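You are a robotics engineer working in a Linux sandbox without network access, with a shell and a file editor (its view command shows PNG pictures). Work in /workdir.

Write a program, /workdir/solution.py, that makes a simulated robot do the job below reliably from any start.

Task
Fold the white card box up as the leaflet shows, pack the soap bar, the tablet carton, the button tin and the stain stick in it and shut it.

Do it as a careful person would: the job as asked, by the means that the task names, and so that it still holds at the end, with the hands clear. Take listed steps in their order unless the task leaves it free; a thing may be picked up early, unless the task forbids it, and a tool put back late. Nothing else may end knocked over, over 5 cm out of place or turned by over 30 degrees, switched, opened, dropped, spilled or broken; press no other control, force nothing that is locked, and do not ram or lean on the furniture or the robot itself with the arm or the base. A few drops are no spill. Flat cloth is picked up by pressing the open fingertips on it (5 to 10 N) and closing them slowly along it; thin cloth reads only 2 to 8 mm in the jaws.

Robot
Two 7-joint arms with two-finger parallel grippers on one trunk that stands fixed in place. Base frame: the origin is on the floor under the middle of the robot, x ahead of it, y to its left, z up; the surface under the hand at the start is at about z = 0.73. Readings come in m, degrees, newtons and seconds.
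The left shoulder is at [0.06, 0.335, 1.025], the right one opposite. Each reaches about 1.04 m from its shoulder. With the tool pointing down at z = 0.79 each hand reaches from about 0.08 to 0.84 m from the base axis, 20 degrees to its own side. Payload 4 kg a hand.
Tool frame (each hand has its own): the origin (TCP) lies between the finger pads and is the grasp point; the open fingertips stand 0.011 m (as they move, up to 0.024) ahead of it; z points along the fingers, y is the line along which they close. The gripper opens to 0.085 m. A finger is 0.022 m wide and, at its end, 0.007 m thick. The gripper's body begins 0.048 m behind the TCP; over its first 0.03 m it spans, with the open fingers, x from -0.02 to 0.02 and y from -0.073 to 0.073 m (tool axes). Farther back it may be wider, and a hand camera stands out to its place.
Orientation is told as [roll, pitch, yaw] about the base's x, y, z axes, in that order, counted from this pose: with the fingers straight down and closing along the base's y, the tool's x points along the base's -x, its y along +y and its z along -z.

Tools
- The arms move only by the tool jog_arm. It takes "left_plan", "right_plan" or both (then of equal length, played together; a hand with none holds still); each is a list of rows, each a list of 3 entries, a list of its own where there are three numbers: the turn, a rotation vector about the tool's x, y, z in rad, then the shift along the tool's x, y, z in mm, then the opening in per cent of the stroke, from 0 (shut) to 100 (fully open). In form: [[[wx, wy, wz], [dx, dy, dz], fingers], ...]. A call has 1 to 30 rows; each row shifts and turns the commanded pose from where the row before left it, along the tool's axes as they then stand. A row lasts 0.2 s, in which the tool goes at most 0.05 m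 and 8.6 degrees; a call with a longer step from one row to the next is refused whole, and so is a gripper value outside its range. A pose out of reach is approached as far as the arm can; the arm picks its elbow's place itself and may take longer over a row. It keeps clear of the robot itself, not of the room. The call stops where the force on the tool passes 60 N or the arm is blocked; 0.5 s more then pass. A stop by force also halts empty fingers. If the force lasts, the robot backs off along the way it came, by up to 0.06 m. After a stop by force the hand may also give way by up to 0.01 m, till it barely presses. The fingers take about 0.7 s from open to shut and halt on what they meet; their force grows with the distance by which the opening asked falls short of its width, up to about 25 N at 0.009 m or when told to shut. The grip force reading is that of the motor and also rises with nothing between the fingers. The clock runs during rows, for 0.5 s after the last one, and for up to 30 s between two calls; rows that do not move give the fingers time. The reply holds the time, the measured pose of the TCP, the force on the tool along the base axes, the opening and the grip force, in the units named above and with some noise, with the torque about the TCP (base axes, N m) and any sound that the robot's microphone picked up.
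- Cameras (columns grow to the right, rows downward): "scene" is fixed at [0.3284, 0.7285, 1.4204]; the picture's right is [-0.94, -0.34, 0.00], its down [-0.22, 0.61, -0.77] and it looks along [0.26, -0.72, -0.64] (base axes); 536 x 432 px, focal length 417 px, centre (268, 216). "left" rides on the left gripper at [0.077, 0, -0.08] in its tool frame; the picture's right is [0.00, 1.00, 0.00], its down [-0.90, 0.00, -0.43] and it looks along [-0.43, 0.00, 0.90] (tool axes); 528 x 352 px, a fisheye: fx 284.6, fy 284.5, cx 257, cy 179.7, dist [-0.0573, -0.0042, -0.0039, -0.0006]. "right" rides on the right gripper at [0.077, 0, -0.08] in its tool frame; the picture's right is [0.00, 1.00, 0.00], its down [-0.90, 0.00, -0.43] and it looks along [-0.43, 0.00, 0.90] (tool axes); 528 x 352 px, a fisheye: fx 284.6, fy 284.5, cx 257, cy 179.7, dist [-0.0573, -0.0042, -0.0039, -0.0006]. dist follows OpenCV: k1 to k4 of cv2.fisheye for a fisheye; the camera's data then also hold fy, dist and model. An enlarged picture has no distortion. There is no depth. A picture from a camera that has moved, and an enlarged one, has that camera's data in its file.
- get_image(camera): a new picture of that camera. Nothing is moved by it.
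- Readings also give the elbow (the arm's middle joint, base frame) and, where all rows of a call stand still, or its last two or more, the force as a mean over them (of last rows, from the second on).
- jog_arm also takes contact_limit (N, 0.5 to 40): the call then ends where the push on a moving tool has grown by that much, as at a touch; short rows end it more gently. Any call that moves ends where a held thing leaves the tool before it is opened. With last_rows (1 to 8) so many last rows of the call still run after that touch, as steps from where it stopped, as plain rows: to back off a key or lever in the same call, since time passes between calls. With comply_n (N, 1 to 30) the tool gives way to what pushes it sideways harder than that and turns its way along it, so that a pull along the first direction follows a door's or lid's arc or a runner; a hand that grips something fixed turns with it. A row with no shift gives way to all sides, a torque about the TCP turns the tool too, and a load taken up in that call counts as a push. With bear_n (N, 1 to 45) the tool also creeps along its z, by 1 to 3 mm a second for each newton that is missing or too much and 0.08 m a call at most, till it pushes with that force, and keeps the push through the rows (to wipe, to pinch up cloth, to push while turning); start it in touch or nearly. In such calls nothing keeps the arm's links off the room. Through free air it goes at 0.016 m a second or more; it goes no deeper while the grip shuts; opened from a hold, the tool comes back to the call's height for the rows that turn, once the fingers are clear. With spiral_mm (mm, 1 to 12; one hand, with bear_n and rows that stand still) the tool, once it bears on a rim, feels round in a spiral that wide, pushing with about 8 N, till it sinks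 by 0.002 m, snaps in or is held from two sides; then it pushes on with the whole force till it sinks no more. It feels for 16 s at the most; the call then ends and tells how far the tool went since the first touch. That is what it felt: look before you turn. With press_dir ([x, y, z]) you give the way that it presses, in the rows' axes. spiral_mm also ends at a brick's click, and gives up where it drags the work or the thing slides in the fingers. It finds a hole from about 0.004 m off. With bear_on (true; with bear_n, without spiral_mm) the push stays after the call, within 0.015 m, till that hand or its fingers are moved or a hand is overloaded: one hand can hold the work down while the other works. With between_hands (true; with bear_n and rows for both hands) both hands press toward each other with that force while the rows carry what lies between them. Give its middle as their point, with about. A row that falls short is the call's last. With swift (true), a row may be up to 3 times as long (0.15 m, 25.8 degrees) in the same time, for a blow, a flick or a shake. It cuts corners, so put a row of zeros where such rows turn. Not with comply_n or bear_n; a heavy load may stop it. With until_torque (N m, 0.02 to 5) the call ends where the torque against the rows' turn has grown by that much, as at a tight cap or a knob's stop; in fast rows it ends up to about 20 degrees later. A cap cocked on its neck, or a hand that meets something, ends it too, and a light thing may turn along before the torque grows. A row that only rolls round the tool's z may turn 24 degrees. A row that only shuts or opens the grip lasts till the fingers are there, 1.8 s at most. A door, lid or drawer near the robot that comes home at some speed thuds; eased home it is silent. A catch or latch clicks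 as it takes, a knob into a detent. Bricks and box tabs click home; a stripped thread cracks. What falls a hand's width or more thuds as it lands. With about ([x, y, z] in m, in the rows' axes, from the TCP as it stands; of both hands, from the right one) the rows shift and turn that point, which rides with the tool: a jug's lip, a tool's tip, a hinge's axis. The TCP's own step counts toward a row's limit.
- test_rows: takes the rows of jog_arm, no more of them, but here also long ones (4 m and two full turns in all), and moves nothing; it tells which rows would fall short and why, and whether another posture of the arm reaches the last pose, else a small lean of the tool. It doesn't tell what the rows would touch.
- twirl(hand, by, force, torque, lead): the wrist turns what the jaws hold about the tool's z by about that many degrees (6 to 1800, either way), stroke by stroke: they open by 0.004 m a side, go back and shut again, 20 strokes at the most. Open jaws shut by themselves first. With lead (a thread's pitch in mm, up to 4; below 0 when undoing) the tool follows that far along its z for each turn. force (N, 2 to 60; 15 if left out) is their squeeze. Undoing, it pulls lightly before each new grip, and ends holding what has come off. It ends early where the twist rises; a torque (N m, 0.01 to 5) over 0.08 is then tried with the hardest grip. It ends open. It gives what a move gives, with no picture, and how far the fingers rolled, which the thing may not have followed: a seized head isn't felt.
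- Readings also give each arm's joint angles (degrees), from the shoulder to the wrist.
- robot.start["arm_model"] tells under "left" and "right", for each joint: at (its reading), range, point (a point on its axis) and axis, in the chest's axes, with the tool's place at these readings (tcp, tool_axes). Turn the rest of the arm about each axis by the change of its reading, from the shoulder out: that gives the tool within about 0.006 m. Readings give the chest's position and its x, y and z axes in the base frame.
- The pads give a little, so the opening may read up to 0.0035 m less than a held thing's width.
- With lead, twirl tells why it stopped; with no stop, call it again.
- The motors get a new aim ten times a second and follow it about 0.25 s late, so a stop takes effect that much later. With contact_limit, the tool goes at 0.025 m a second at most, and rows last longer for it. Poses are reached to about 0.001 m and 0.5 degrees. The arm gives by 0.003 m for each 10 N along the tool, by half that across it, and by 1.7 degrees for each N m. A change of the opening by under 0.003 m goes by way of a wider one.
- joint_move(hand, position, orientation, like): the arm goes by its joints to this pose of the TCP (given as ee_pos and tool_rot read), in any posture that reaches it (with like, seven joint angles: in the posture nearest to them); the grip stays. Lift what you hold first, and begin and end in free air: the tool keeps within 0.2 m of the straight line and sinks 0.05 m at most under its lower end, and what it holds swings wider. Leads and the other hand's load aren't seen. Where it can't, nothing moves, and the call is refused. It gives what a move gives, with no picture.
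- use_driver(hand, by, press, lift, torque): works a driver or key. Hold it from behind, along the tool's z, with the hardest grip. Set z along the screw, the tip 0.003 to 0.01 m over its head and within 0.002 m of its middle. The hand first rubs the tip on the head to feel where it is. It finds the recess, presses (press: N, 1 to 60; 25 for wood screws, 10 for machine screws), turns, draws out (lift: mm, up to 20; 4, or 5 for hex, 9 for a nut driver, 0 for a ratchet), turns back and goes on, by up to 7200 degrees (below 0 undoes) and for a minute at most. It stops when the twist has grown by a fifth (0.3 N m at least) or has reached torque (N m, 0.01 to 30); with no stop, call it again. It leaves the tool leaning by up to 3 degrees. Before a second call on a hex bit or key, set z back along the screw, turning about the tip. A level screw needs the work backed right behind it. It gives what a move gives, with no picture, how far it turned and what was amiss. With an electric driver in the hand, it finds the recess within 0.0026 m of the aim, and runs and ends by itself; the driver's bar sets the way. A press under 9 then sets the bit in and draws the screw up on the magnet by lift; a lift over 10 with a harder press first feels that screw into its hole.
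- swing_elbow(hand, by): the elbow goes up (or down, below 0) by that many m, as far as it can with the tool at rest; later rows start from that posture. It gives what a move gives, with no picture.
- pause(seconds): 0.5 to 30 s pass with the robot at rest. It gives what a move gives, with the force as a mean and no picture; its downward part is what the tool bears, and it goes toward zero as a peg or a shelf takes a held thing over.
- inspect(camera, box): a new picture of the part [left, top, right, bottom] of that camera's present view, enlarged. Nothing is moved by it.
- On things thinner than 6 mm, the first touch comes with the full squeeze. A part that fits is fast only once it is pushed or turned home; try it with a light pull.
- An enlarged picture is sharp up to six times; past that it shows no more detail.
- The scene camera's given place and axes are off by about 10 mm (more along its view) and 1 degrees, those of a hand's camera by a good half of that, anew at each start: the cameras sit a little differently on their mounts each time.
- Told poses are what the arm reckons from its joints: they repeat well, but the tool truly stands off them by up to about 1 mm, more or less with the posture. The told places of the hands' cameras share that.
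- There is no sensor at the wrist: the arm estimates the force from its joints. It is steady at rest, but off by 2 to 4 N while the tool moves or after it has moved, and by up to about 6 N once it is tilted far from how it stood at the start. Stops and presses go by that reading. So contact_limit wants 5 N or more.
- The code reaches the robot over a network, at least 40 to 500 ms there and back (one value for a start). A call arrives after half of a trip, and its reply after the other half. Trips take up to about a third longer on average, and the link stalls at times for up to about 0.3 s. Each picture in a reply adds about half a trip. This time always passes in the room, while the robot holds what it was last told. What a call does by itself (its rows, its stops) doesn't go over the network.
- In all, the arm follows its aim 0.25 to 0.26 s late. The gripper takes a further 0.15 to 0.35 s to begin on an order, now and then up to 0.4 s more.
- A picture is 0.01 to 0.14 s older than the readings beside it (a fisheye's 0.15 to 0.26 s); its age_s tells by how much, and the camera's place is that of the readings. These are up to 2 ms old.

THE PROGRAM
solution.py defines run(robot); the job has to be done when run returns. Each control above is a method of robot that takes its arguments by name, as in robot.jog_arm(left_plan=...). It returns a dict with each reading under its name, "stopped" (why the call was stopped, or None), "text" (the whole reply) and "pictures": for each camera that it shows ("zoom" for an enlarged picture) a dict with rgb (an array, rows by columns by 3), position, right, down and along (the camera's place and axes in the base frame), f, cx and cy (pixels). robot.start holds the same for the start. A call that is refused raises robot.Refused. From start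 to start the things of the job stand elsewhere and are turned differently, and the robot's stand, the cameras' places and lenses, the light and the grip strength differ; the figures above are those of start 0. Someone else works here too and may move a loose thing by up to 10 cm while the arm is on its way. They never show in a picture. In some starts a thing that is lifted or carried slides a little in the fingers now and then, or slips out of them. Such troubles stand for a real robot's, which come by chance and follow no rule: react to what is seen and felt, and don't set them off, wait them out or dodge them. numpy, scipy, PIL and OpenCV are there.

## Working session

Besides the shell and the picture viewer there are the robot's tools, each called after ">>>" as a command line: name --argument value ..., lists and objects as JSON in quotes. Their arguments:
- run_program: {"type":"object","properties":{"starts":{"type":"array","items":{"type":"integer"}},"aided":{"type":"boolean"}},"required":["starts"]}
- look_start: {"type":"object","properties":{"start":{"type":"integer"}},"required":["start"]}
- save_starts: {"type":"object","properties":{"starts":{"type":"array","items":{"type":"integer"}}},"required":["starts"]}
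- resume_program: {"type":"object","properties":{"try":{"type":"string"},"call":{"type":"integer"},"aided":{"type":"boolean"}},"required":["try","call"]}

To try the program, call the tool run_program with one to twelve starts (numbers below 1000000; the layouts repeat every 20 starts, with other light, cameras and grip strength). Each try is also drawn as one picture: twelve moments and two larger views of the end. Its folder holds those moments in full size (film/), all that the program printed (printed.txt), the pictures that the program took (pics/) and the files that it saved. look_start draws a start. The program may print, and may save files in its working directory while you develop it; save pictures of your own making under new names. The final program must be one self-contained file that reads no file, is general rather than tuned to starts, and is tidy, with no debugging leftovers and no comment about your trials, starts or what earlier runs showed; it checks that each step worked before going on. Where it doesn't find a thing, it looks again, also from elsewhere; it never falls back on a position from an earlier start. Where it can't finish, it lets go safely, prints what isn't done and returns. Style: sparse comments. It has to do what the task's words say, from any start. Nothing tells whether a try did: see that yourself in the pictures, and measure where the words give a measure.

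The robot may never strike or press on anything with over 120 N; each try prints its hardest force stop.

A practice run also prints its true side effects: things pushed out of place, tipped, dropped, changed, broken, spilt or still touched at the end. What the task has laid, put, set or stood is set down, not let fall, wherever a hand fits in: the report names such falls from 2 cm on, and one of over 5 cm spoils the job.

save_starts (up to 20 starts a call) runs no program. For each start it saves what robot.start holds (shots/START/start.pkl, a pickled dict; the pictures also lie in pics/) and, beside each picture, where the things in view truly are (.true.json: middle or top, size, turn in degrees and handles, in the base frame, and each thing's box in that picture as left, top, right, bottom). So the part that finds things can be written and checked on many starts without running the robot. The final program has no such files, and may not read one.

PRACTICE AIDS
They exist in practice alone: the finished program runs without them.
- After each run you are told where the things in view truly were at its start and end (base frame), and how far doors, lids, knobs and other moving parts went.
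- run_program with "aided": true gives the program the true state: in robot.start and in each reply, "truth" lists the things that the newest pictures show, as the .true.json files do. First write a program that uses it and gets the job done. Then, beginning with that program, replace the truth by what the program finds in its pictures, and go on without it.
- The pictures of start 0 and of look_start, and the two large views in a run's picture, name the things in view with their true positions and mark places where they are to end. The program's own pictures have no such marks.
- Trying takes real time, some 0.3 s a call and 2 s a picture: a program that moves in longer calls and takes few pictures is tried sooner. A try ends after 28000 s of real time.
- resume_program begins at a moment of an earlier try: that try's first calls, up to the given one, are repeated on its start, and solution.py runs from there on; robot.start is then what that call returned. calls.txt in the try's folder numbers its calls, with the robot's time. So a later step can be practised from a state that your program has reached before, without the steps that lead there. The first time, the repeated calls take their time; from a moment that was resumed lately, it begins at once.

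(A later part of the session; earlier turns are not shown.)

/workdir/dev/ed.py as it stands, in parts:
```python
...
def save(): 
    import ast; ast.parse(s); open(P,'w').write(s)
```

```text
truly, parts that move: white card box lid flap turns from 90 (shut) to 0 (open) degrees: 0 at the start, -1 to 117.5 on the way, 87.3 at the end; white card box lid turns from 90 (shut) to 0 (open) degrees: 0 at the start, -3.8 to 92.4 on the way, 92.4 at the end; white card box left lid wing turns from 90 (shut) to 0 (open) degrees: 0 at the start, 0 to 166.3 on the way, 97.6 at the end; white card box right lid wing turns from 90 (shut) to 0 (open) degrees: 0 at the start, 0 to 162.1 on the way, 95.4 at the end; white card box inner wall turns from 90 (shut) to 0 (open) degrees: -0 at the start, -0 to 108.2 on the way, 89.5 at the end; white card box wall top turns from 90 (shut) to 0 (open) degrees: -0 at the start, -0 to 97.8 on the way, 89.7 at the end; white card box front wall turns from 90 (shut) to 0 (open) degrees: -0 at the start, -0 to 90.5 on the way, 89.5 at the end; white card box back wall turns from 90 (shut) to 0 (open) degrees: -0 at the start, -0.1 to 90.5 on the way, 87.7 at the end
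The box is folded, packed and shut.

start 415: the program ran to its end; ended at 617 s after 258 calls; force stops 0; side effects: none; picture: runs/031_start415/film.png
truly, at the start (base frame, m): white card box middle [0.438, 0.027, 0.743], turned 180.0 degrees; soap bar middle [0.287, 0.267, 0.752], turned -2.0 degrees; white card box inside top [0.438, 0.025, 0.745], turned 180.0 degrees; tablet carton middle [0.423, 0.364, 0.752], turned 128.0 degrees; button tin middle [0.568, -0.328, 0.751], turned 13.0 degrees; stain stick middle [0.339, -0.398, 0.752], turned 114.0 degrees; white card box left lid wing middle [0.549, -0.199, 0.743], turned to 0.0 degrees (shut 90.0, open 0.0); white card box lid middle [0.436, -0.195, 0.743], turned to 0.0 degrees (shut 90.0, open 0.0); white card box inner wall middle [0.44, 0.199, 0.743], turned to -0.0 degrees (shut 90.0, open 0.0); white card box wall top middle [0.439, 0.17, 0.743], turned to -0.0 degrees (shut 90.0, open 0.0); white card box front wall middle [0.439, 0.14, 0.743], turned to -0.0 degrees (shut 90.0, open 0.0); white card box left front ear middle [0.562, 0.138, 0.743], turned to -0.0 degrees (shut 90.0, open 0.0); white card box left back ear middle [0.56, -0.087, 0.743], turned to 0.0 degrees (shut 90.0, open 0.0); white card box lid flap middle [0.435, -0.298, 0.743], turned to 0.0 degrees (shut 90.0, open 0.0); white card box back wall middle [0.437, -0.087, 0.743], turned to -0.0 degrees (shut 90.0, open 0.0); laundry kit board middle [0.437, -0.045, 0.736], turned -90.0 degrees
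truly, at the end (base frame, m): white card box back wall middle [0.464, -0.06, 0.77], turned to 87.8 degrees (shut 90.0, open 0.0); white card box lid middle [0.463, 0.021, 0.796], turned to 92.5 degrees (shut 90.0, open 0.0); laundry kit board middle [0.438, -0.045, 0.736], turned -91.0 degrees; white card box right lid wing middle [0.374, 0.022, 0.776], turned to 99.1 degrees (shut 90.0, open 0.0); white card box right side middle [0.366, 0.026, 0.77], turned to 90.2 degrees (shut 90.0, open 0.0); white card box left lid wing middle [0.552, 0.026, 0.776], turned to 96.4 degrees (shut 90.0, open 0.0); white card box left side middle [0.559, 0.03, 0.77], turned to 90.2 degrees (shut 90.0, open 0.0); white card box wall top middle [0.461, 0.111, 0.797], turned to 88.7 degrees (shut 90.0, open 0.0); white card box lid flap middle [0.461, 0.103, 0.774], turned to 87.3 degrees (shut 90.0, open 0.0); white card box inner wall middle [0.461, 0.107, 0.771], turned to 90.5 degrees (shut 90.0, open 0.0); white card box front wall middle [0.461, 0.115, 0.77], turned to 89.5 degrees (shut 90.0, open 0.0); dryer ball middle [0.582, -0.661, 0.756], turned -176.0 degrees; laundry kit leaflet middle [0.741, -0.043, 0.863], turned -93.0 degrees; ball holder middle [0.409, -0.73, 0.742], turned -90.0 degrees; dryer ball middle [0.66, -0.702, 0.756], turned -35.0 degrees; dryer ball middle [0.587, -0.747, 0.756], turned 137.0 degrees
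truly, parts that move: white card box left lid wing turns from 90 (shut) to 0 (open) degrees: 0 at the start, 0 to 163.7 on the way, 96.4 at the end; white card box lid turns from 90 (shut) to 0 (open) degrees: 0 at the start, -3.8 to 92.5 on the way, 92.5 at the end; white card box inner wall turns from 90 (shut) to 0 (open) degrees: -0 at the start, -0 to 109.9 on the way, 90.5 at the end; white card box wall top turns from 90 (shut) to 0 (open) degrees: -0 at the start, -0 to 97.8 on the way, 88.7 at the end; white card box front wall turns from 90 (shut) to 0 (open) degrees: -0 at the start, -0 to 90.5 on the way, 89.5 at the end; white card box left front ear turns from 90 (shut) to 0 (open) degrees: -0 at the start, -68 to 153.8 on the way, 89.6 at the end; white card box left back ear turns from 90 (shut) to 0 (open) degrees: 0 at the start, -68 to 156.6 on the way, 91.2 at the end; white card box lid flap turns from 90 (shut) to 0 (open) degrees: 0 at the start, -1 to 118 on the way, 87.3 at the end
The box is folded, packed and shut.

start 416: the program ran to its end; ended at 575 s after 257 calls; force stops 0; side effects: none; picture: runs/031_start416/film.png
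truly, at the start (base frame, m): white card box middle [0.534, 0.026, 0.743], turned -180.0 degrees; soap bar middle [0.47, 0.278, 0.752], turned 65.0 degrees; white card box inside top [0.534, 0.024, 0.745], turned -180.0 degrees; tablet carton middle [0.491, 0.366, 0.752], turned -21.0 degrees; button tin middle [0.614, -0.497, 0.746], turned -180.0 degrees; stain stick middle [0.613, -0.431, 0.752], turned 178.0 degrees; white card box inner wall middle [0.533, 0.198, 0.743], turned to 0.0 degrees (shut 90.0, open 0.0); white card box wall top middle [0.533, 0.169, 0.743], turned to 0.0 degrees (shut 90.0, open 0.0); white card box front wall middle [0.534, 0.139, 0.743], turned to -0.0 degrees (shut 90.0, open 0.0); white card box right front ear middle [0.411, 0.138, 0.743], turned to -0.0 degrees (shut 90.0, open 0.0); white card box left front ear middle [0.657, 0.139, 0.743], turned to -0.0 degrees (shut 90.0, open 0.0); white card box lid flap middle [0.536, -0.299, 0.743], turned to 0.0 degrees (shut 90.0, open 0.0); white card box right side middle [0.411, 0.025, 0.743], turned to 0.0 degrees (shut 90.0, open 0.0); white card box right lid wing middle [0.423, -0.2, 0.743], turned to 0.0 degrees (shut 90.0, open 0.0); white card box lid middle [0.536, -0.195, 0.743], turned to 0.0 degrees (shut 90.0, open 0.0); white card box left side middle [0.657, 0.027, 0.743], turned to 0.0 degrees (shut 90.0, open 0.0)
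truly, at the end (base frame, m): white card box back wall middle [0.507, -0.054, 0.77], turned to 87.8 degrees (shut 90.0, open 0.0); white card box lid middle [0.507, 0.027, 0.796], turned to 92.7 degrees (shut 90.0, open 0.0); white card box right lid wing middle [0.417, 0.03, 0.775], turned to 95.9 degrees (shut 90.0, open 0.0); white card box right side middle [0.41, 0.033, 0.77], turned to 90.0 degrees (shut 90.0, open 0.0); laundry kit board middle [0.535, -0.046, 0.736], turned -90.0 degrees; white card box left lid wing middle [0.597, 0.031, 0.775], turned to 95.9 degrees (shut 90.0, open 0.0); white card box left side middle [0.604, 0.035, 0.77], turned to 89.5 degrees (shut 90.0, open 0.0); white card box wall top middle [0.506, 0.118, 0.797], turned to 88.7 degrees (shut 90.0, open 0.0); white card box lid flap middle [0.506, 0.109, 0.773], turned to 87.1 degrees (shut 90.0, open 0.0); white card box inner wall middle [0.506, 0.114, 0.771], turned to 90.6 degrees (shut 90.0, open 0.0); white card box front wall middle [0.506, 0.121, 0.77], turned to 89.5 degrees (shut 90.0, open 0.0); dryer ball middle [0.682, -0.71, 0.756], turned -176.0 degrees; laundry kit leaflet middle [0.858, -0.053, 0.863], turned -94.0 degrees; ball holder middle [0.509, -0.78, 0.742], turned -90.0 degrees
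truly, parts that move: white card box inner wall turns from 90 (shut) to 0 (open) degrees: 0 at the start, 0 to 108.7 on the way, 90.6 at the end; white card box wall top turns from 90 (shut) to 0 (open) degrees: 0 at the start, 0 to 98.2 on the way, 88.7 at the end; white card box front wall turns from 90 (shut) to 0 (open) degrees: -0 at the start, -0 to 90.5 on the way, 89.5 at the end; white card box right front ear turns from 90 (shut) to 0 (open) degrees: -0 at the start, -72.9 to 152.9 on the way, 89.6 at the end; white card box left front ear turns from 90 (shut) to 0 (open) degrees: -0 at the start, -38.5 to 152.8 on the way, 89.6 at the end; white card box lid flap turns from 90 (shut) to 0 (open) degrees: 0 at the start, -1.2 to 117.9 on the way, 87.1 at the end; white card box right side turns from 90 (shut) to 0 (open) degrees: 0 at the start, 0 to 159.3 on the way, 90 at the end; white card box right lid wing turns from 90 (shut) to 0 (open) degrees: 0 at the start, 0 to 163 on the way, 95.9 at the end
The box is folded, packed and shut.

start 417: the program ran to its end; ended at 603 s after 267 calls; force stops 0; side effects: none; picture: runs/031_start417/film.png
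truly, at the start (base frame, m): white card box middle [0.499, 0.042, 0.743], turned 180.0 degrees; soap bar middle [0.653, 0.286, 0.752], turned -133.0 degrees; white card box inside top [0.499, 0.04, 0.745], turned 180.0 degrees; tablet carton middle [0.441, 0.391, 0.752], turned -123.0 degrees; button tin middle [0.605, -0.444, 0.751], turned 107.0 degrees; stain stick middle [0.657, -0.328, 0.752], turned -19.0 degrees; white card box lid middle [0.499, -0.179, 0.743], turned to 0.0 degrees (shut 90.0, open 0.0); white card box left lid wing middle [0.612, -0.183, 0.743], turned to 0.0 degrees (shut 90.0, open 0.0); white card box lid flap middle [0.499, -0.283, 0.743], turned to 0.0 degrees (shut 90.0, open 0.0); white card box back wall middle [0.499, -0.071, 0.743], turned to -0.0 degrees (shut 90.0, open 0.0); white card box right lid wing middle [0.386, -0.183, 0.743], turned to 0.0 degrees (shut 90.0, open 0.0); white card box left back ear middle [0.622, -0.071, 0.743], turned to 0.0 degrees (shut 90.0, open 0.0); laundry kit board middle [0.499, -0.03, 0.736], turned -90.0 degrees; white card box right back ear middle [0.376, -0.071, 0.743], turned to 0.0 degrees (shut 90.0, open 0.0); white card box inner wall middle [0.499, 0.214, 0.743], turned to -0.0 degrees (shut 90.0, open 0.0); white card box wall top middle [0.499, 0.185, 0.743], turned to -0.0 degrees (shut 90.0, open 0.0)
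truly, at the end (base frame, m): white card box back wall middle [0.491, -0.032, 0.77], turned to 87.8 degrees (shut 90.0, open 0.0); white card box lid middle [0.489, 0.048, 0.795], turned to 92.9 degrees (shut 90.0, open 0.0); white card box right lid wing middle [0.398, 0.049, 0.775], turned to 95.0 degrees (shut 90.0, open 0.0); laundry kit board middle [0.499, -0.03, 0.736], turned -90.0 degrees; white card box right side middle [0.392, 0.052, 0.77], turned to 90.0 degrees (shut 90.0, open 0.0); white card box left lid wing middle [0.578, 0.054, 0.775], turned to 97.5 degrees (shut 90.0, open 0.0); white card box left side middle [0.585, 0.058, 0.77], turned to 89.9 degrees (shut 90.0, open 0.0); white card box wall top middle [0.486, 0.139, 0.797], turned to 87.0 degrees (shut 90.0, open 0.0); white card box lid flap middle [0.486, 0.131, 0.772], turned to 86.9 degrees (shut 90.0, open 0.0); white card box inner wall middle [0.486, 0.135, 0.771], turned to 92.3 degrees (shut 90.0, open 0.0); white card box front wall middle [0.486, 0.142, 0.77], turned to 89.5 degrees (shut 90.0, open 0.0); dryer ball middle [0.632, -0.661, 0.756], turned -176.0 degrees; laundry kit leaflet middle [0.801, -0.002, 0.863], turned -93.0 degrees; ball holder middle [0.459, -0.73, 0.742], turned -90.0 degrees
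truly, parts that move: white card box lid turns from 90 (shut) to 0 (open) degrees: 0 at the start, -3.9 to 92.9 on the way, 92.9 at the end; white card box left lid wing turns from 90 (shut) to 0 (open) degrees: 0 at the start, 0 to 165.7 on the way, 97.5 at the end; white card box lid flap turns from 90 (shut) to 0 (open) degrees: 0 at the start, -1.1 to 117.9 on the way, 86.9 at the end; white card box back wall turns from 90 (shut) to 0 (open) degrees: -0 at the start, -0.1 to 90.5 on the way, 87.8 at the end; white card box right lid wing turns from 90 (shut) to 0 (open) degrees: 0 at the start, -0.3 to 161.6 on the way, 95 at the end; white card box left back ear turns from 90 (shut) to 0 (open) degrees: 0 at the start, -65.4 to 161.7 on the way, 91.1 at the end; white card box right back ear turns from 90 (shut) to 0 (open) degrees: 0 at the start, -72.8 to 158.6 on the way, 91.2 at the end; white card box inner wall turns from 90 (shut) to 0 (open) degrees: -0 at the start, -0 to 108 on the way, 92.3 at the end
packing the tablet carton: stopped in row 10 (left hand): the held thing left the tool; the commanded pose is now the measured one
The box is folded, packed and shut.

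start 418: the program ran to its end; ended at 561 s after 255 calls; force stops 0; side effects: none; picture: runs/031_start418/film.png
truly, at the start (base frame, m): white card box middle [0.393, -0.004, 0.743], turned -179.0 degrees; soap bar middle [0.237, 0.247, 0.752], turned -123.0 degrees; white card box inside top [0.393, -0.006, 0.745], turned -179.0 degrees; tablet carton middle [0.501, 0.266, 0.752], turned -64.0 degrees; button tin middle [0.382, -0.505, 0.751], turned 47.0 degrees; stain stick middle [0.553, -0.412, 0.752], turned -88.0 degrees; white card box lid flap middle [0.396, -0.329, 0.743], turned to 0.0 degrees (shut 90.0, open 0.0); white card box left lid wing middle [0.508, -0.227, 0.743], turned to 0.0 degrees (shut 90.0, open 0.0); white card box inner wall middle [0.391, 0.169, 0.743], turned to -0.0 degrees (shut 90.0, open 0.0); white card box wall top middle [0.391, 0.139, 0.743], turned to -0.0 degrees (shut 90.0, open 0.0); white card box front wall middle [0.391, 0.109, 0.743], turned to -0.0 degrees (shut 90.0, open 0.0); white card box left front ear middle [0.514, 0.11, 0.743], turned to -0.0 degrees (shut 90.0, open 0.0); white card box lid middle [0.395, -0.225, 0.743], turned to 0.0 degrees (shut 90.0, open 0.0); white card box right front ear middle [0.268, 0.107, 0.743], turned to -0.0 degrees (shut 90.0, open 0.0); white card box left side middle [0.516, -0.003, 0.743], turned to 0.0 degrees (shut 90.0, open 0.0); white card box left back ear middle [0.517, -0.115, 0.743], turned to 0.0 degrees (shut 90.0, open 0.0)
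truly, at the end (base frame, m): white card box back wall middle [0.424, -0.085, 0.77], turned to 87.8 degrees (shut 90.0, open 0.0); white card box lid middle [0.423, -0.004, 0.796], turned to 92.9 degrees (shut 90.0, open 0.0); laundry kit board middle [0.394, -0.076, 0.736], turned -89.0 degrees; white card box right lid wing middle [0.334, -0.002, 0.775], turned to 97.0 degrees (shut 90.0, open 0.0); white card box right side middle [0.327, 0.001, 0.77], turned to 90.0 degrees (shut 90.0, open 0.0); white card box left lid wing middle [0.513, 0.0, 0.775], turned to 96.7 degrees (shut 90.0, open 0.0); white card box left side middle [0.52, 0.004, 0.77], turned to 89.9 degrees (shut 90.0, open 0.0); white card box wall top middle [0.422, 0.086, 0.797], turned to 86.6 degrees (shut 90.0, open 0.0); white card box inner wall middle [0.422, 0.082, 0.771], turned to 92.6 degrees (shut 90.0, open 0.0); white card box front wall middle [0.422, 0.09, 0.77], turned to 89.5 degrees (shut 90.0, open 0.0); dryer ball middle [0.532, -0.711, 0.756], turned -176.0 degrees; laundry kit leaflet middle [0.72, 0.005, 0.863], turned -80.0 degrees; ball holder middle [0.359, -0.78, 0.742], turned -90.0 degrees; dryer ball middle [0.61, -0.752, 0.756], turned -35.0 degrees
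truly, parts that move: white card box lid flap turns from 90 (shut) to 0 (open) degrees: 0 at the start, -1.4 to 117.7 on the way, 86.9 at the end; white card box left lid wing turns from 90 (shut) to 0 (open) degrees: 0 at the start, 0 to 164.6 on the way, 96.7 at the end; white card box inner wall turns from 90 (shut) to 0 (open) degrees: -0 at the start, -0 to 110.1 on the way, 92.6 at the end; white card box wall top turns from 90 (shut) to 0 (open) degrees: -0 at the start, -0 to 97.7 on the way, 86.6 at the end; white card box front wall turns from 90 (shut) to 0 (open) degrees: -0 at the start, -0 to 90.5 on the way, 89.5 at the end; white card box left front ear turns from 90 (shut) to 0 (open) degrees: -0 at the start, -65.6 to 150 on the way, 89.6 at the end; white card box lid turns from 90 (shut) to 0 (open) degrees: 0 at the start, -3.7 to 92.9 on the way, 92.9 at the end; white card box right front ear turns from 90 (shut) to 0 (open) degrees: -0 at the start, -72.4 to 151.9 on the way, 89.6 at the end
The box is folded, packed and shut.

start 419: the program ran to its end; ended at 568 s after 251 calls; force stops 0; side effects: none; picture: runs/031_start419/film.png
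truly, at the start (base frame, m): white card box middle [0.399, 0.192, 0.743], turned -180.0 degrees; soap bar middle [0.461, 0.524, 0.752], turned -83.0 degrees; white card box inside top [0.399, 0.19, 0.745], turned -180.0 degrees; tablet carton middle [0.294, 0.481, 0.752], turned -14.0 degrees; button tin middle [0.524, -0.221, 0.751], turned 117.0 degrees; stain stick middle [0.341, -0.272, 0.752], turned -169.0 degrees; white card box lid middle [0.399, -0.029, 0.743], turned to 0.0 degrees (shut 90.0, open 0.0); white card box back wall middle [0.399, 0.079, 0.743], turned to -0.0 degrees (shut 90.0, open 0.0); white card box right lid wing middle [0.286, -0.033, 0.743], turned to 0.0 degrees (shut 90.0, open 0.0); white card box right back ear middle [0.276, 0.079, 0.743], turned to 0.0 degrees (shut 90.0, open 0.0); white card box lid flap middle [0.399, -0.133, 0.743], turned to 0.0 degrees (shut 90.0, open 0.0); laundry kit board middle [0.399, 0.12, 0.736], turned -90.0 degrees; white card box left lid wing middle [0.512, -0.033, 0.743], turned to 0.0 degrees (shut 90.0, open 0.0); white card box left back ear middle [0.522, 0.079, 0.743], turned to 0.0 degrees (shut 90.0, open 0.0); white card box right side middle [0.276, 0.192, 0.743], turned to 0.0 degrees (shut 90.0, open 0.0); white card box left side middle [0.522, 0.192, 0.743], turned to 0.0 degrees (shut 90.0, open 0.0)
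truly, at the end (base frame, m): white card box back wall middle [0.431, 0.112, 0.77], turned to 87.8 degrees (shut 90.0, open 0.0); white card box lid middle [0.43, 0.193, 0.796], turned to 92.7 degrees (shut 90.0, open 0.0); laundry kit board middle [0.399, 0.12, 0.736], turned -90.0 degrees; white card box right lid wing middle [0.341, 0.195, 0.775], turned to 96.5 degrees (shut 90.0, open 0.0); white card box right side middle [0.334, 0.198, 0.77], turned to 89.9 degrees (shut 90.0, open 0.0); white card box left lid wing middle [0.519, 0.197, 0.775], turned to 98.1 degrees (shut 90.0, open 0.0); white card box left side middle [0.527, 0.201, 0.77], turned to 89.9 degrees (shut 90.0, open 0.0); white card box wall top middle [0.429, 0.283, 0.797], turned to 88.4 degrees (shut 90.0, open 0.0); white card box lid flap middle [0.429, 0.275, 0.773], turned to 87.1 degrees (shut 90.0, open 0.0); white card box inner wall middle [0.429, 0.279, 0.771], turned to 90.8 degrees (shut 90.0, open 0.0); white card box front wall middle [0.429, 0.286, 0.77], turned to 89.5 degrees (shut 90.0, open 0.0); laundry kit leaflet middle [0.697, 0.06, 0.863], turned -94.0 degrees; dryer ball middle [0.532, -0.511, 0.756], turned -176.0 degrees; ball holder middle [0.359, -0.58, 0.742], turned -90.0 degrees; dryer ball middle [0.61, -0.552, 0.756], turned -35.0 degrees; dryer ball middle [0.537, -0.597, 0.756], turned 137.0 degrees
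truly, parts that move: white card box lid turns from 90 (shut) to 0 (open) degrees: 0 at the start, -3.9 to 92.7 on the way, 92.7 at the end; white card box back wall turns from 90 (shut) to 0 (open) degrees: -0 at the start, -0.1 to 90.5 on the way, 87.8 at the end; white card box right lid wing turns from 90 (shut) to 0 (open) degrees: 0 at the start, 0 to 164.1 on the way, 96.5 at the end; white card box right back ear turns from 90 (shut) to 0 (open) degrees: 0 at the start, -69.4 to 158.5 on the way, 91.4 at the end; white card box lid flap turns from 90 (shut) to 0 (open) degrees: 0 at the start, -1.3 to 117.7 on the way, 87.1 at the end; white card box left lid wing turns from 90 (shut) to 0 (open) degrees: 0 at the start, 0 to 166.8 on the way, 98.1 at the end; white card box left back ear turns from 90 (shut) to 0 (open) degrees: 0 at the start, -68.4 to 159.8 on the way, 91.2 at the end; white card box right side turns from 90 (shut) to 0 (open) degrees: 0 at the start, 0 to 158.2 on the way, 89.9 at the end
The box is folded, packed and shut.

start 420: the program ran to its end; ended at 617 s after 257 calls; force stops 0; side effects: none; picture: runs/031_start420/film.png
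truly, at the start (base frame, m): white card box middle [0.584, 0.061, 0.743], turned 180.0 degrees; soap bar middle [0.636, 0.369, 0.752], turned -42.0 degrees; white card box inside top [0.584, 0.059, 0.745], turned 180.0 degrees; tablet carton middle [0.511, 0.387, 0.752], turned -22.0 degrees; button tin middle [0.503, -0.434, 0.751], turned -148.0 degrees; stain stick middle [0.723, -0.371, 0.752], turned -159.0 degrees; white card box right front ear middle [0.461, 0.174, 0.743], turned to -0.0 degrees (shut 90.0, open 0.0); white card box wall top middle [0.584, 0.204, 0.743], turned to -0.0 degrees (shut 90.0, open 0.0); white card box front wall middle [0.584, 0.174, 0.743], turned to -0.0 degrees (shut 90.0, open 0.0); white card box inner wall middle [0.585, 0.233, 0.743], turned to -0.0 degrees (shut 90.0, open 0.0); white card box right lid wing middle [0.469, -0.163, 0.743], turned to 0.0 degrees (shut 90.0, open 0.0); white card box right side middle [0.46, 0.062, 0.743], turned to 0.0 degrees (shut 90.0, open 0.0); white card box right back ear middle [0.46, -0.051, 0.743], turned to 0.0 degrees (shut 90.0, open 0.0); white card box left front ear middle [0.707, 0.173, 0.743], turned to -0.0 degrees (shut 90.0, open 0.0); white card box lid middle [0.582, -0.16, 0.743], turned to 0.0 degrees (shut 90.0, open 0.0); white card box lid flap middle [0.581, -0.264, 0.743], turned to 0.0 degrees (shut 90.0, open 0.0)
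truly, at the end (base frame, m): white card box back wall middle [0.565, -0.009, 0.77], turned to 87.8 degrees (shut 90.0, open 0.0); white card box lid middle [0.564, 0.072, 0.796], turned to 92.6 degrees (shut 90.0, open 0.0); white card box right lid wing middle [0.473, 0.074, 0.775], turned to 93.2 degrees (shut 90.0, open 0.0); laundry kit board middle [0.583, -0.011, 0.736], turned -90.0 degrees; white card box right side middle [0.467, 0.078, 0.77], turned to 90.3 degrees (shut 90.0, open 0.0); white card box left lid wing middle [0.653, 0.076, 0.775], turned to 97.2 degrees (shut 90.0, open 0.0); white card box left side middle [0.661, 0.08, 0.77], turned to 89.3 degrees (shut 90.0, open 0.0); white card box wall top middle [0.563, 0.162, 0.797], turned to 85.4 degrees (shut 90.0, open 0.0); white card box inner wall middle [0.563, 0.158, 0.771], turned to 93.8 degrees (shut 90.0, open 0.0); white card box front wall middle [0.563, 0.166, 0.77], turned to 89.5 degrees (shut 90.0, open 0.0); dryer ball middle [0.732, -0.66, 0.756], turned -176.0 degrees; ball holder middle [0.559, -0.73, 0.742], turned -90.0 degrees
truly, parts that move: white card box right front ear turns from 90 (shut) to 0 (open) degrees: -0 at the start, -68.8 to 151.9 on the way, 89.6 at the end; white card box wall top turns from 90 (shut) to 0 (open) degrees: -0 at the start, -0 to 97.6 on the way, 85.4 at the end; white card box front wall turns from 90 (shut) to 0 (open) degrees: -0 at the start, -0 to 90.5 on the way, 89.5 at the end; white card box inner wall turns from 90 (shut) to 0 (open) degrees: -0 at the start, -0 to 109.1 on the way, 93.8 at the end; white card box right lid wing turns from 90 (shut) to 0 (open) degrees: 0 at the start, 0 to 158.3 on the way, 93.2 at the end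; white card box right side turns from 90 (shut) to 0 (open) degrees: 0 at the start, 0 to 158 on the way, 90.3 at the end; white card box right back ear turns from 90 (shut) to 0 (open) degrees: 0 at the start, -68.8 to 159.2 on the way, 91.5 at the end; white card box left front ear turns from 90 (shut) to 0 (open) degrees: -0 at the start, -33.4 to 149.3 on the way, 89.6 at the end
The box is folded, packed and shut.

start 421: the program ran to its end; ended at 543 s after 257 calls; force stops 0; side effects: none; picture: runs/031_start421/film.png
truly, at the start (base frame, m): white card box middle [0.599, 0.052, 0.743], turned -180.0 degrees; soap bar middle [0.737, 0.352, 0.752], turned 154.0 degrees; white card box inside top [0.599, 0.05, 0.745], turned -180.0 degrees; tablet carton middle [0.502, 0.392, 0.752], turned -85.0 degrees; button tin middle [0.738, -0.327, 0.751], turned -12.0 degrees; stain stick middle [0.646, -0.434, 0.752], turned 97.0 degrees; white card box right lid wing middle [0.488, -0.173, 0.743], turned to 0.0 degrees (shut 90.0, open 0.0); white card box lid middle [0.6, -0.169, 0.743], turned to 0.0 degrees (shut 90.0, open 0.0); white card box lid flap middle [0.601, -0.273, 0.743], turned to 0.0 degrees (shut 90.0, open 0.0); white card box right back ear middle [0.477, -0.061, 0.743], turned to 0.0 degrees (shut 90.0, open 0.0); white card box back wall middle [0.6, -0.061, 0.743], turned to -0.0 degrees (shut 90.0, open 0.0); white card box right front ear middle [0.476, 0.164, 0.743], turned to -0.0 degrees (shut 90.0, open 0.0); laundry kit board middle [0.6, -0.02, 0.736], turned -90.0 degrees; white card box left lid wing middle [0.713, -0.172, 0.743], turned to 0.0 degrees (shut 90.0, open 0.0); white card box wall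 top middle [0.599, 0.195, 0.743], turned to -0.0 degrees (shut 90.0, open 0.0); white card box front wall middle [0.599, 0.165, 0.743], turned to -0.0 degrees (shut 90.0, open 0.0)
truly, at the end (base frame, m): white card box back wall middle [0.565, -0.022, 0.77], turned to 87.8 degrees (shut 90.0, open 0.0); white card box lid middle [0.565, 0.058, 0.796], turned to 92.4 degrees (shut 90.0, open 0.0); white card box right lid wing middle [0.475, 0.062, 0.776], turned to 96.3 degrees (shut 90.0, open 0.0); white card box right side middle [0.469, 0.066, 0.77], turned to 90.0 degrees (shut 90.0, open 0.0); laundry kit board middle [0.6, -0.02, 0.736], turned -90.0 degrees; white card box left lid wing middle [0.655, 0.061, 0.776], turned to 95.9 degrees (shut 90.0, open 0.0); white card box left side middle [0.662, 0.065, 0.77], turned to 89.3 degrees (shut 90.0, open 0.0); white card box wall top middle [0.565, 0.149, 0.797], turned to 83.8 degrees (shut 90.0, open 0.0); white card box lid flap middle [0.565, 0.14, 0.774], turned to 87.4 degrees (shut 90.0, open 0.0); white card box inner wall middle [0.565, 0.145, 0.771], turned to 95.4 degrees (shut 90.0, open 0.0); white card box front wall middle [0.565, 0.152, 0.77], turned to 89.5 degrees (shut 90.0, open 0.0); dryer ball middle [0.732, -0.66, 0.756], turned -176.0 degrees; ball holder middle [0.559, -0.73, 0.742], turned -90.0 degrees
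truly, parts that move: white card box right lid wing turns from 90 (shut) to 0 (open) degrees: 0 at the start, 0 to 164 on the way, 96.3 at the end; white card box lid turns from 90 (shut) to 0 (open) degrees: 0 at the start, -4.2 to 92.4 on the way, 92.4 at the end; white card box lid flap turns from 90 (shut) to 0 (open) degrees: 0 at the start, -1 to 117.5 on the way, 87.4 at the end; white card box right back ear turns from 90 (shut) to 0 (open) degrees: 0 at the start, -68.4 to 158.3 on the way, 91.3 at the end; white card box back wall turns from 90 (shut) to 0 (open) degrees: -0 at the start, -0.1 to 90.5 on the way, 87.8 at the end; white card box right front ear turns from 90 (shut) to 0 (open) degrees: -0 at the start, -68.5 to 150.7 on the way, 89.6 at the end; white card box left lid wing turns from 90 (shut) to 0 (open) degrees: 0 at the start, 0 to 163.6 on the way, 95.9 at the end; white card box wall top turns from 90 (shut) to 0 (open) degrees: -0 at the start, -0 to 97.8 on the way, 83.8 at the end
The box is folded, packed and shut.
```

```bash
cd /workdir; cmp solution.py dev/main_031.py && cmp solution.py runs/031_start421/solution.py && echo "solution.py is the file that ran"; for s in 412 413 414 415 416 417 418 419 420 421; do echo "$s: $(tr '\n' '|' < runs/031_start$s/printed.txt | cut -c1-170)  pics: $(ls runs/031_start$s/pics/*.png | tail -4 | xargs -n1 basename | tr '\n' ' ')"; done; grep -nE "open\(|truth|pickle|import (os|sys|json)|TODO|DEBUG" solution.py; grep -n "#" solution.py | grep -v -- "----"
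```

```text
solution.py is the file that ran
412: packing the button tin: a finger came down on something|The box is folded, packed and shut.|  pics: 282_right.png 284_right.png 294_left.png 313_left.png 
413: The box is folded, packed and shut.|  pics: 269_right.png 271_right.png 282_left.png 301_left.png 
414: The box is folded, packed and shut.|  pics: 272_right.png 274_right.png 285_left.png 304_left.png 
415: The box is folded, packed and shut.|  pics: 270_left.png 273_right.png 284_left.png 303_left.png 
416: The box is folded, packed and shut.|  pics: 271_right.png 273_right.png 284_left.png 303_left.png 
417: packing the tablet carton: stopped in row 10 (left hand): the held thing left the tool; the commanded pose is now the measured one|The box is folded, packed and shut.|  pics: 280_left.png 283_right.png 294_left.png 313_left.png 
418: The box is folded, packed and shut.|  pics: 268_right.png 270_right.png 281_left.png 300_left.png 
419: The box is folded, packed and shut.|  pics: 263_left.png 266_right.png 277_left.png 296_left.png 
420: The box is folded, packed and shut.|  pics: 270_right.png 272_right.png 283_left.png 302_left.png 
421: The box is folded, packed and shut.|  pics: 270_right.png 272_right.png 283_left.png 302_left.png 
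207:        # Blue against red: high on the card, low on wood and cut edges, and the same in shadow.
733:        # Pressing down, an arm also pushes away from the trunk. That would slacken the near finger's bite.
1104:            # Stopped high up it is on a wall, lower down on its neighbour.
```

View /workdir/runs/031_start417/film.png

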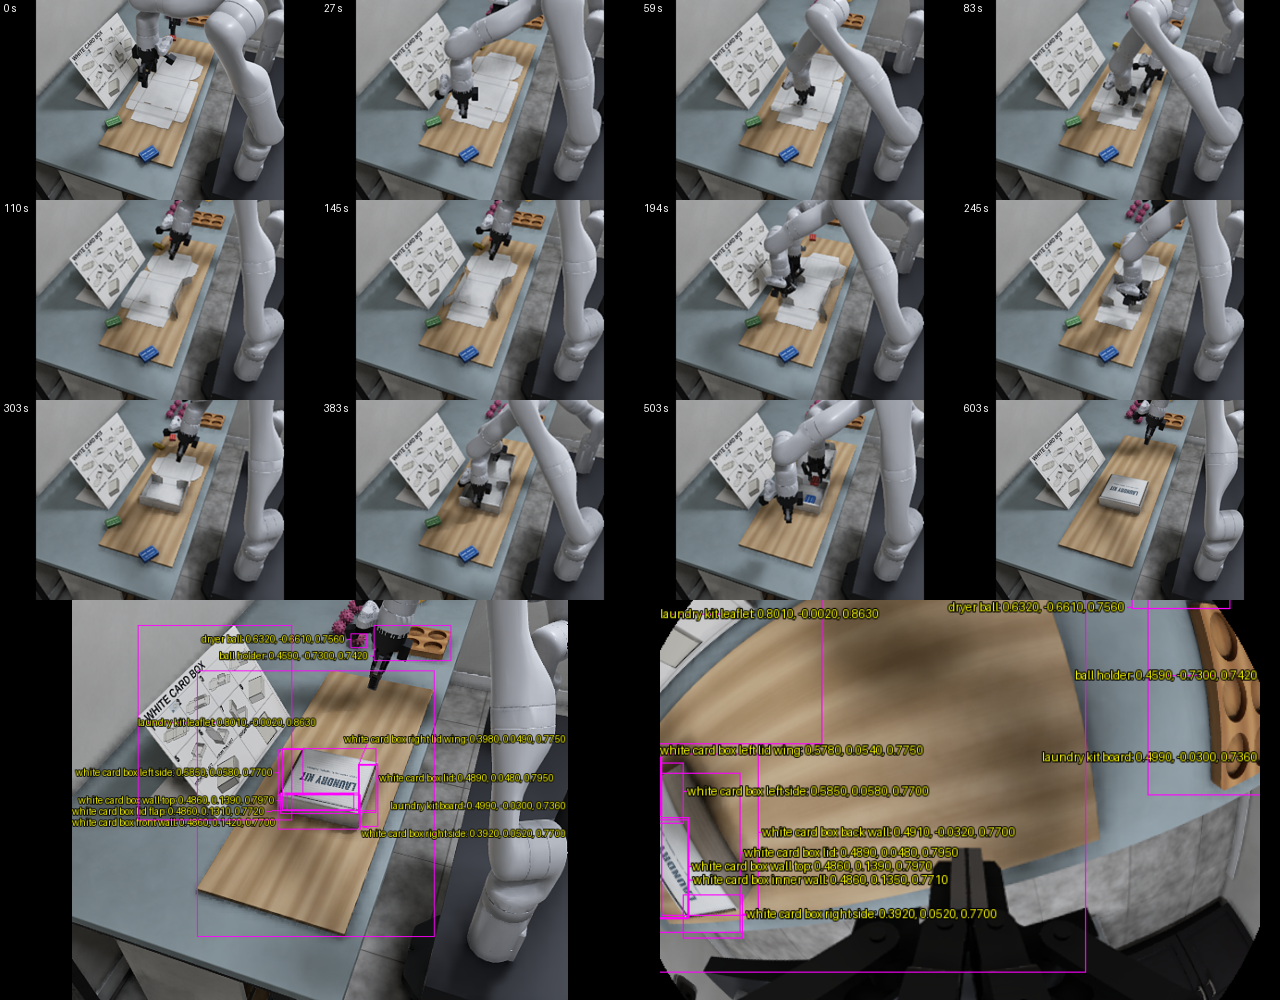

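View /workdir/runs/031_start412/film.png

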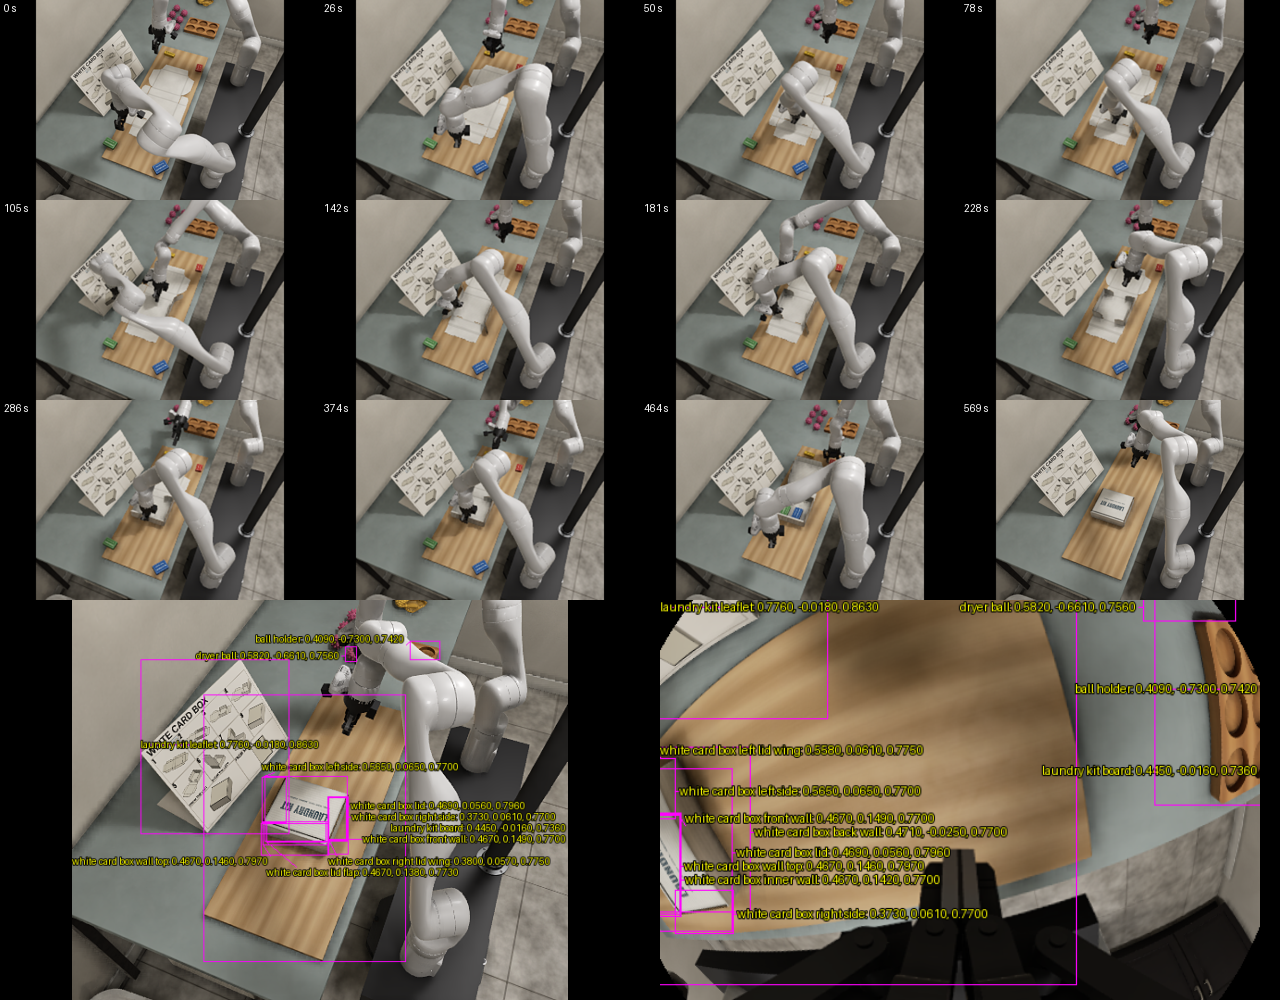

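```bash
cd /workdir; python3 - <<'E'
from PIL import Image, ImageDraw
import glob
W,H=300,230
o=Image.new('RGB',(W*5,H*4))
for i,s in enumerate(range(412,422)):
    ps=sorted(glob.glob(f'runs/031_start{s}/pics/*_left.png'))[-2:]
    for j,p in enumerate(ps):
        im=Image.open(p).convert('RGB')
        im=im.crop((110,30,410,260)) if j==0 else im.crop((10,30,310,260))
        ImageDraw.Draw(im).text((4,4),str(s),fill=(255,255,0))
        o.paste(im,((i%5)*W,((i//5)*2+j)*H))
o.save('/tmp/ends.png')
E
```

```text
(no output)
```

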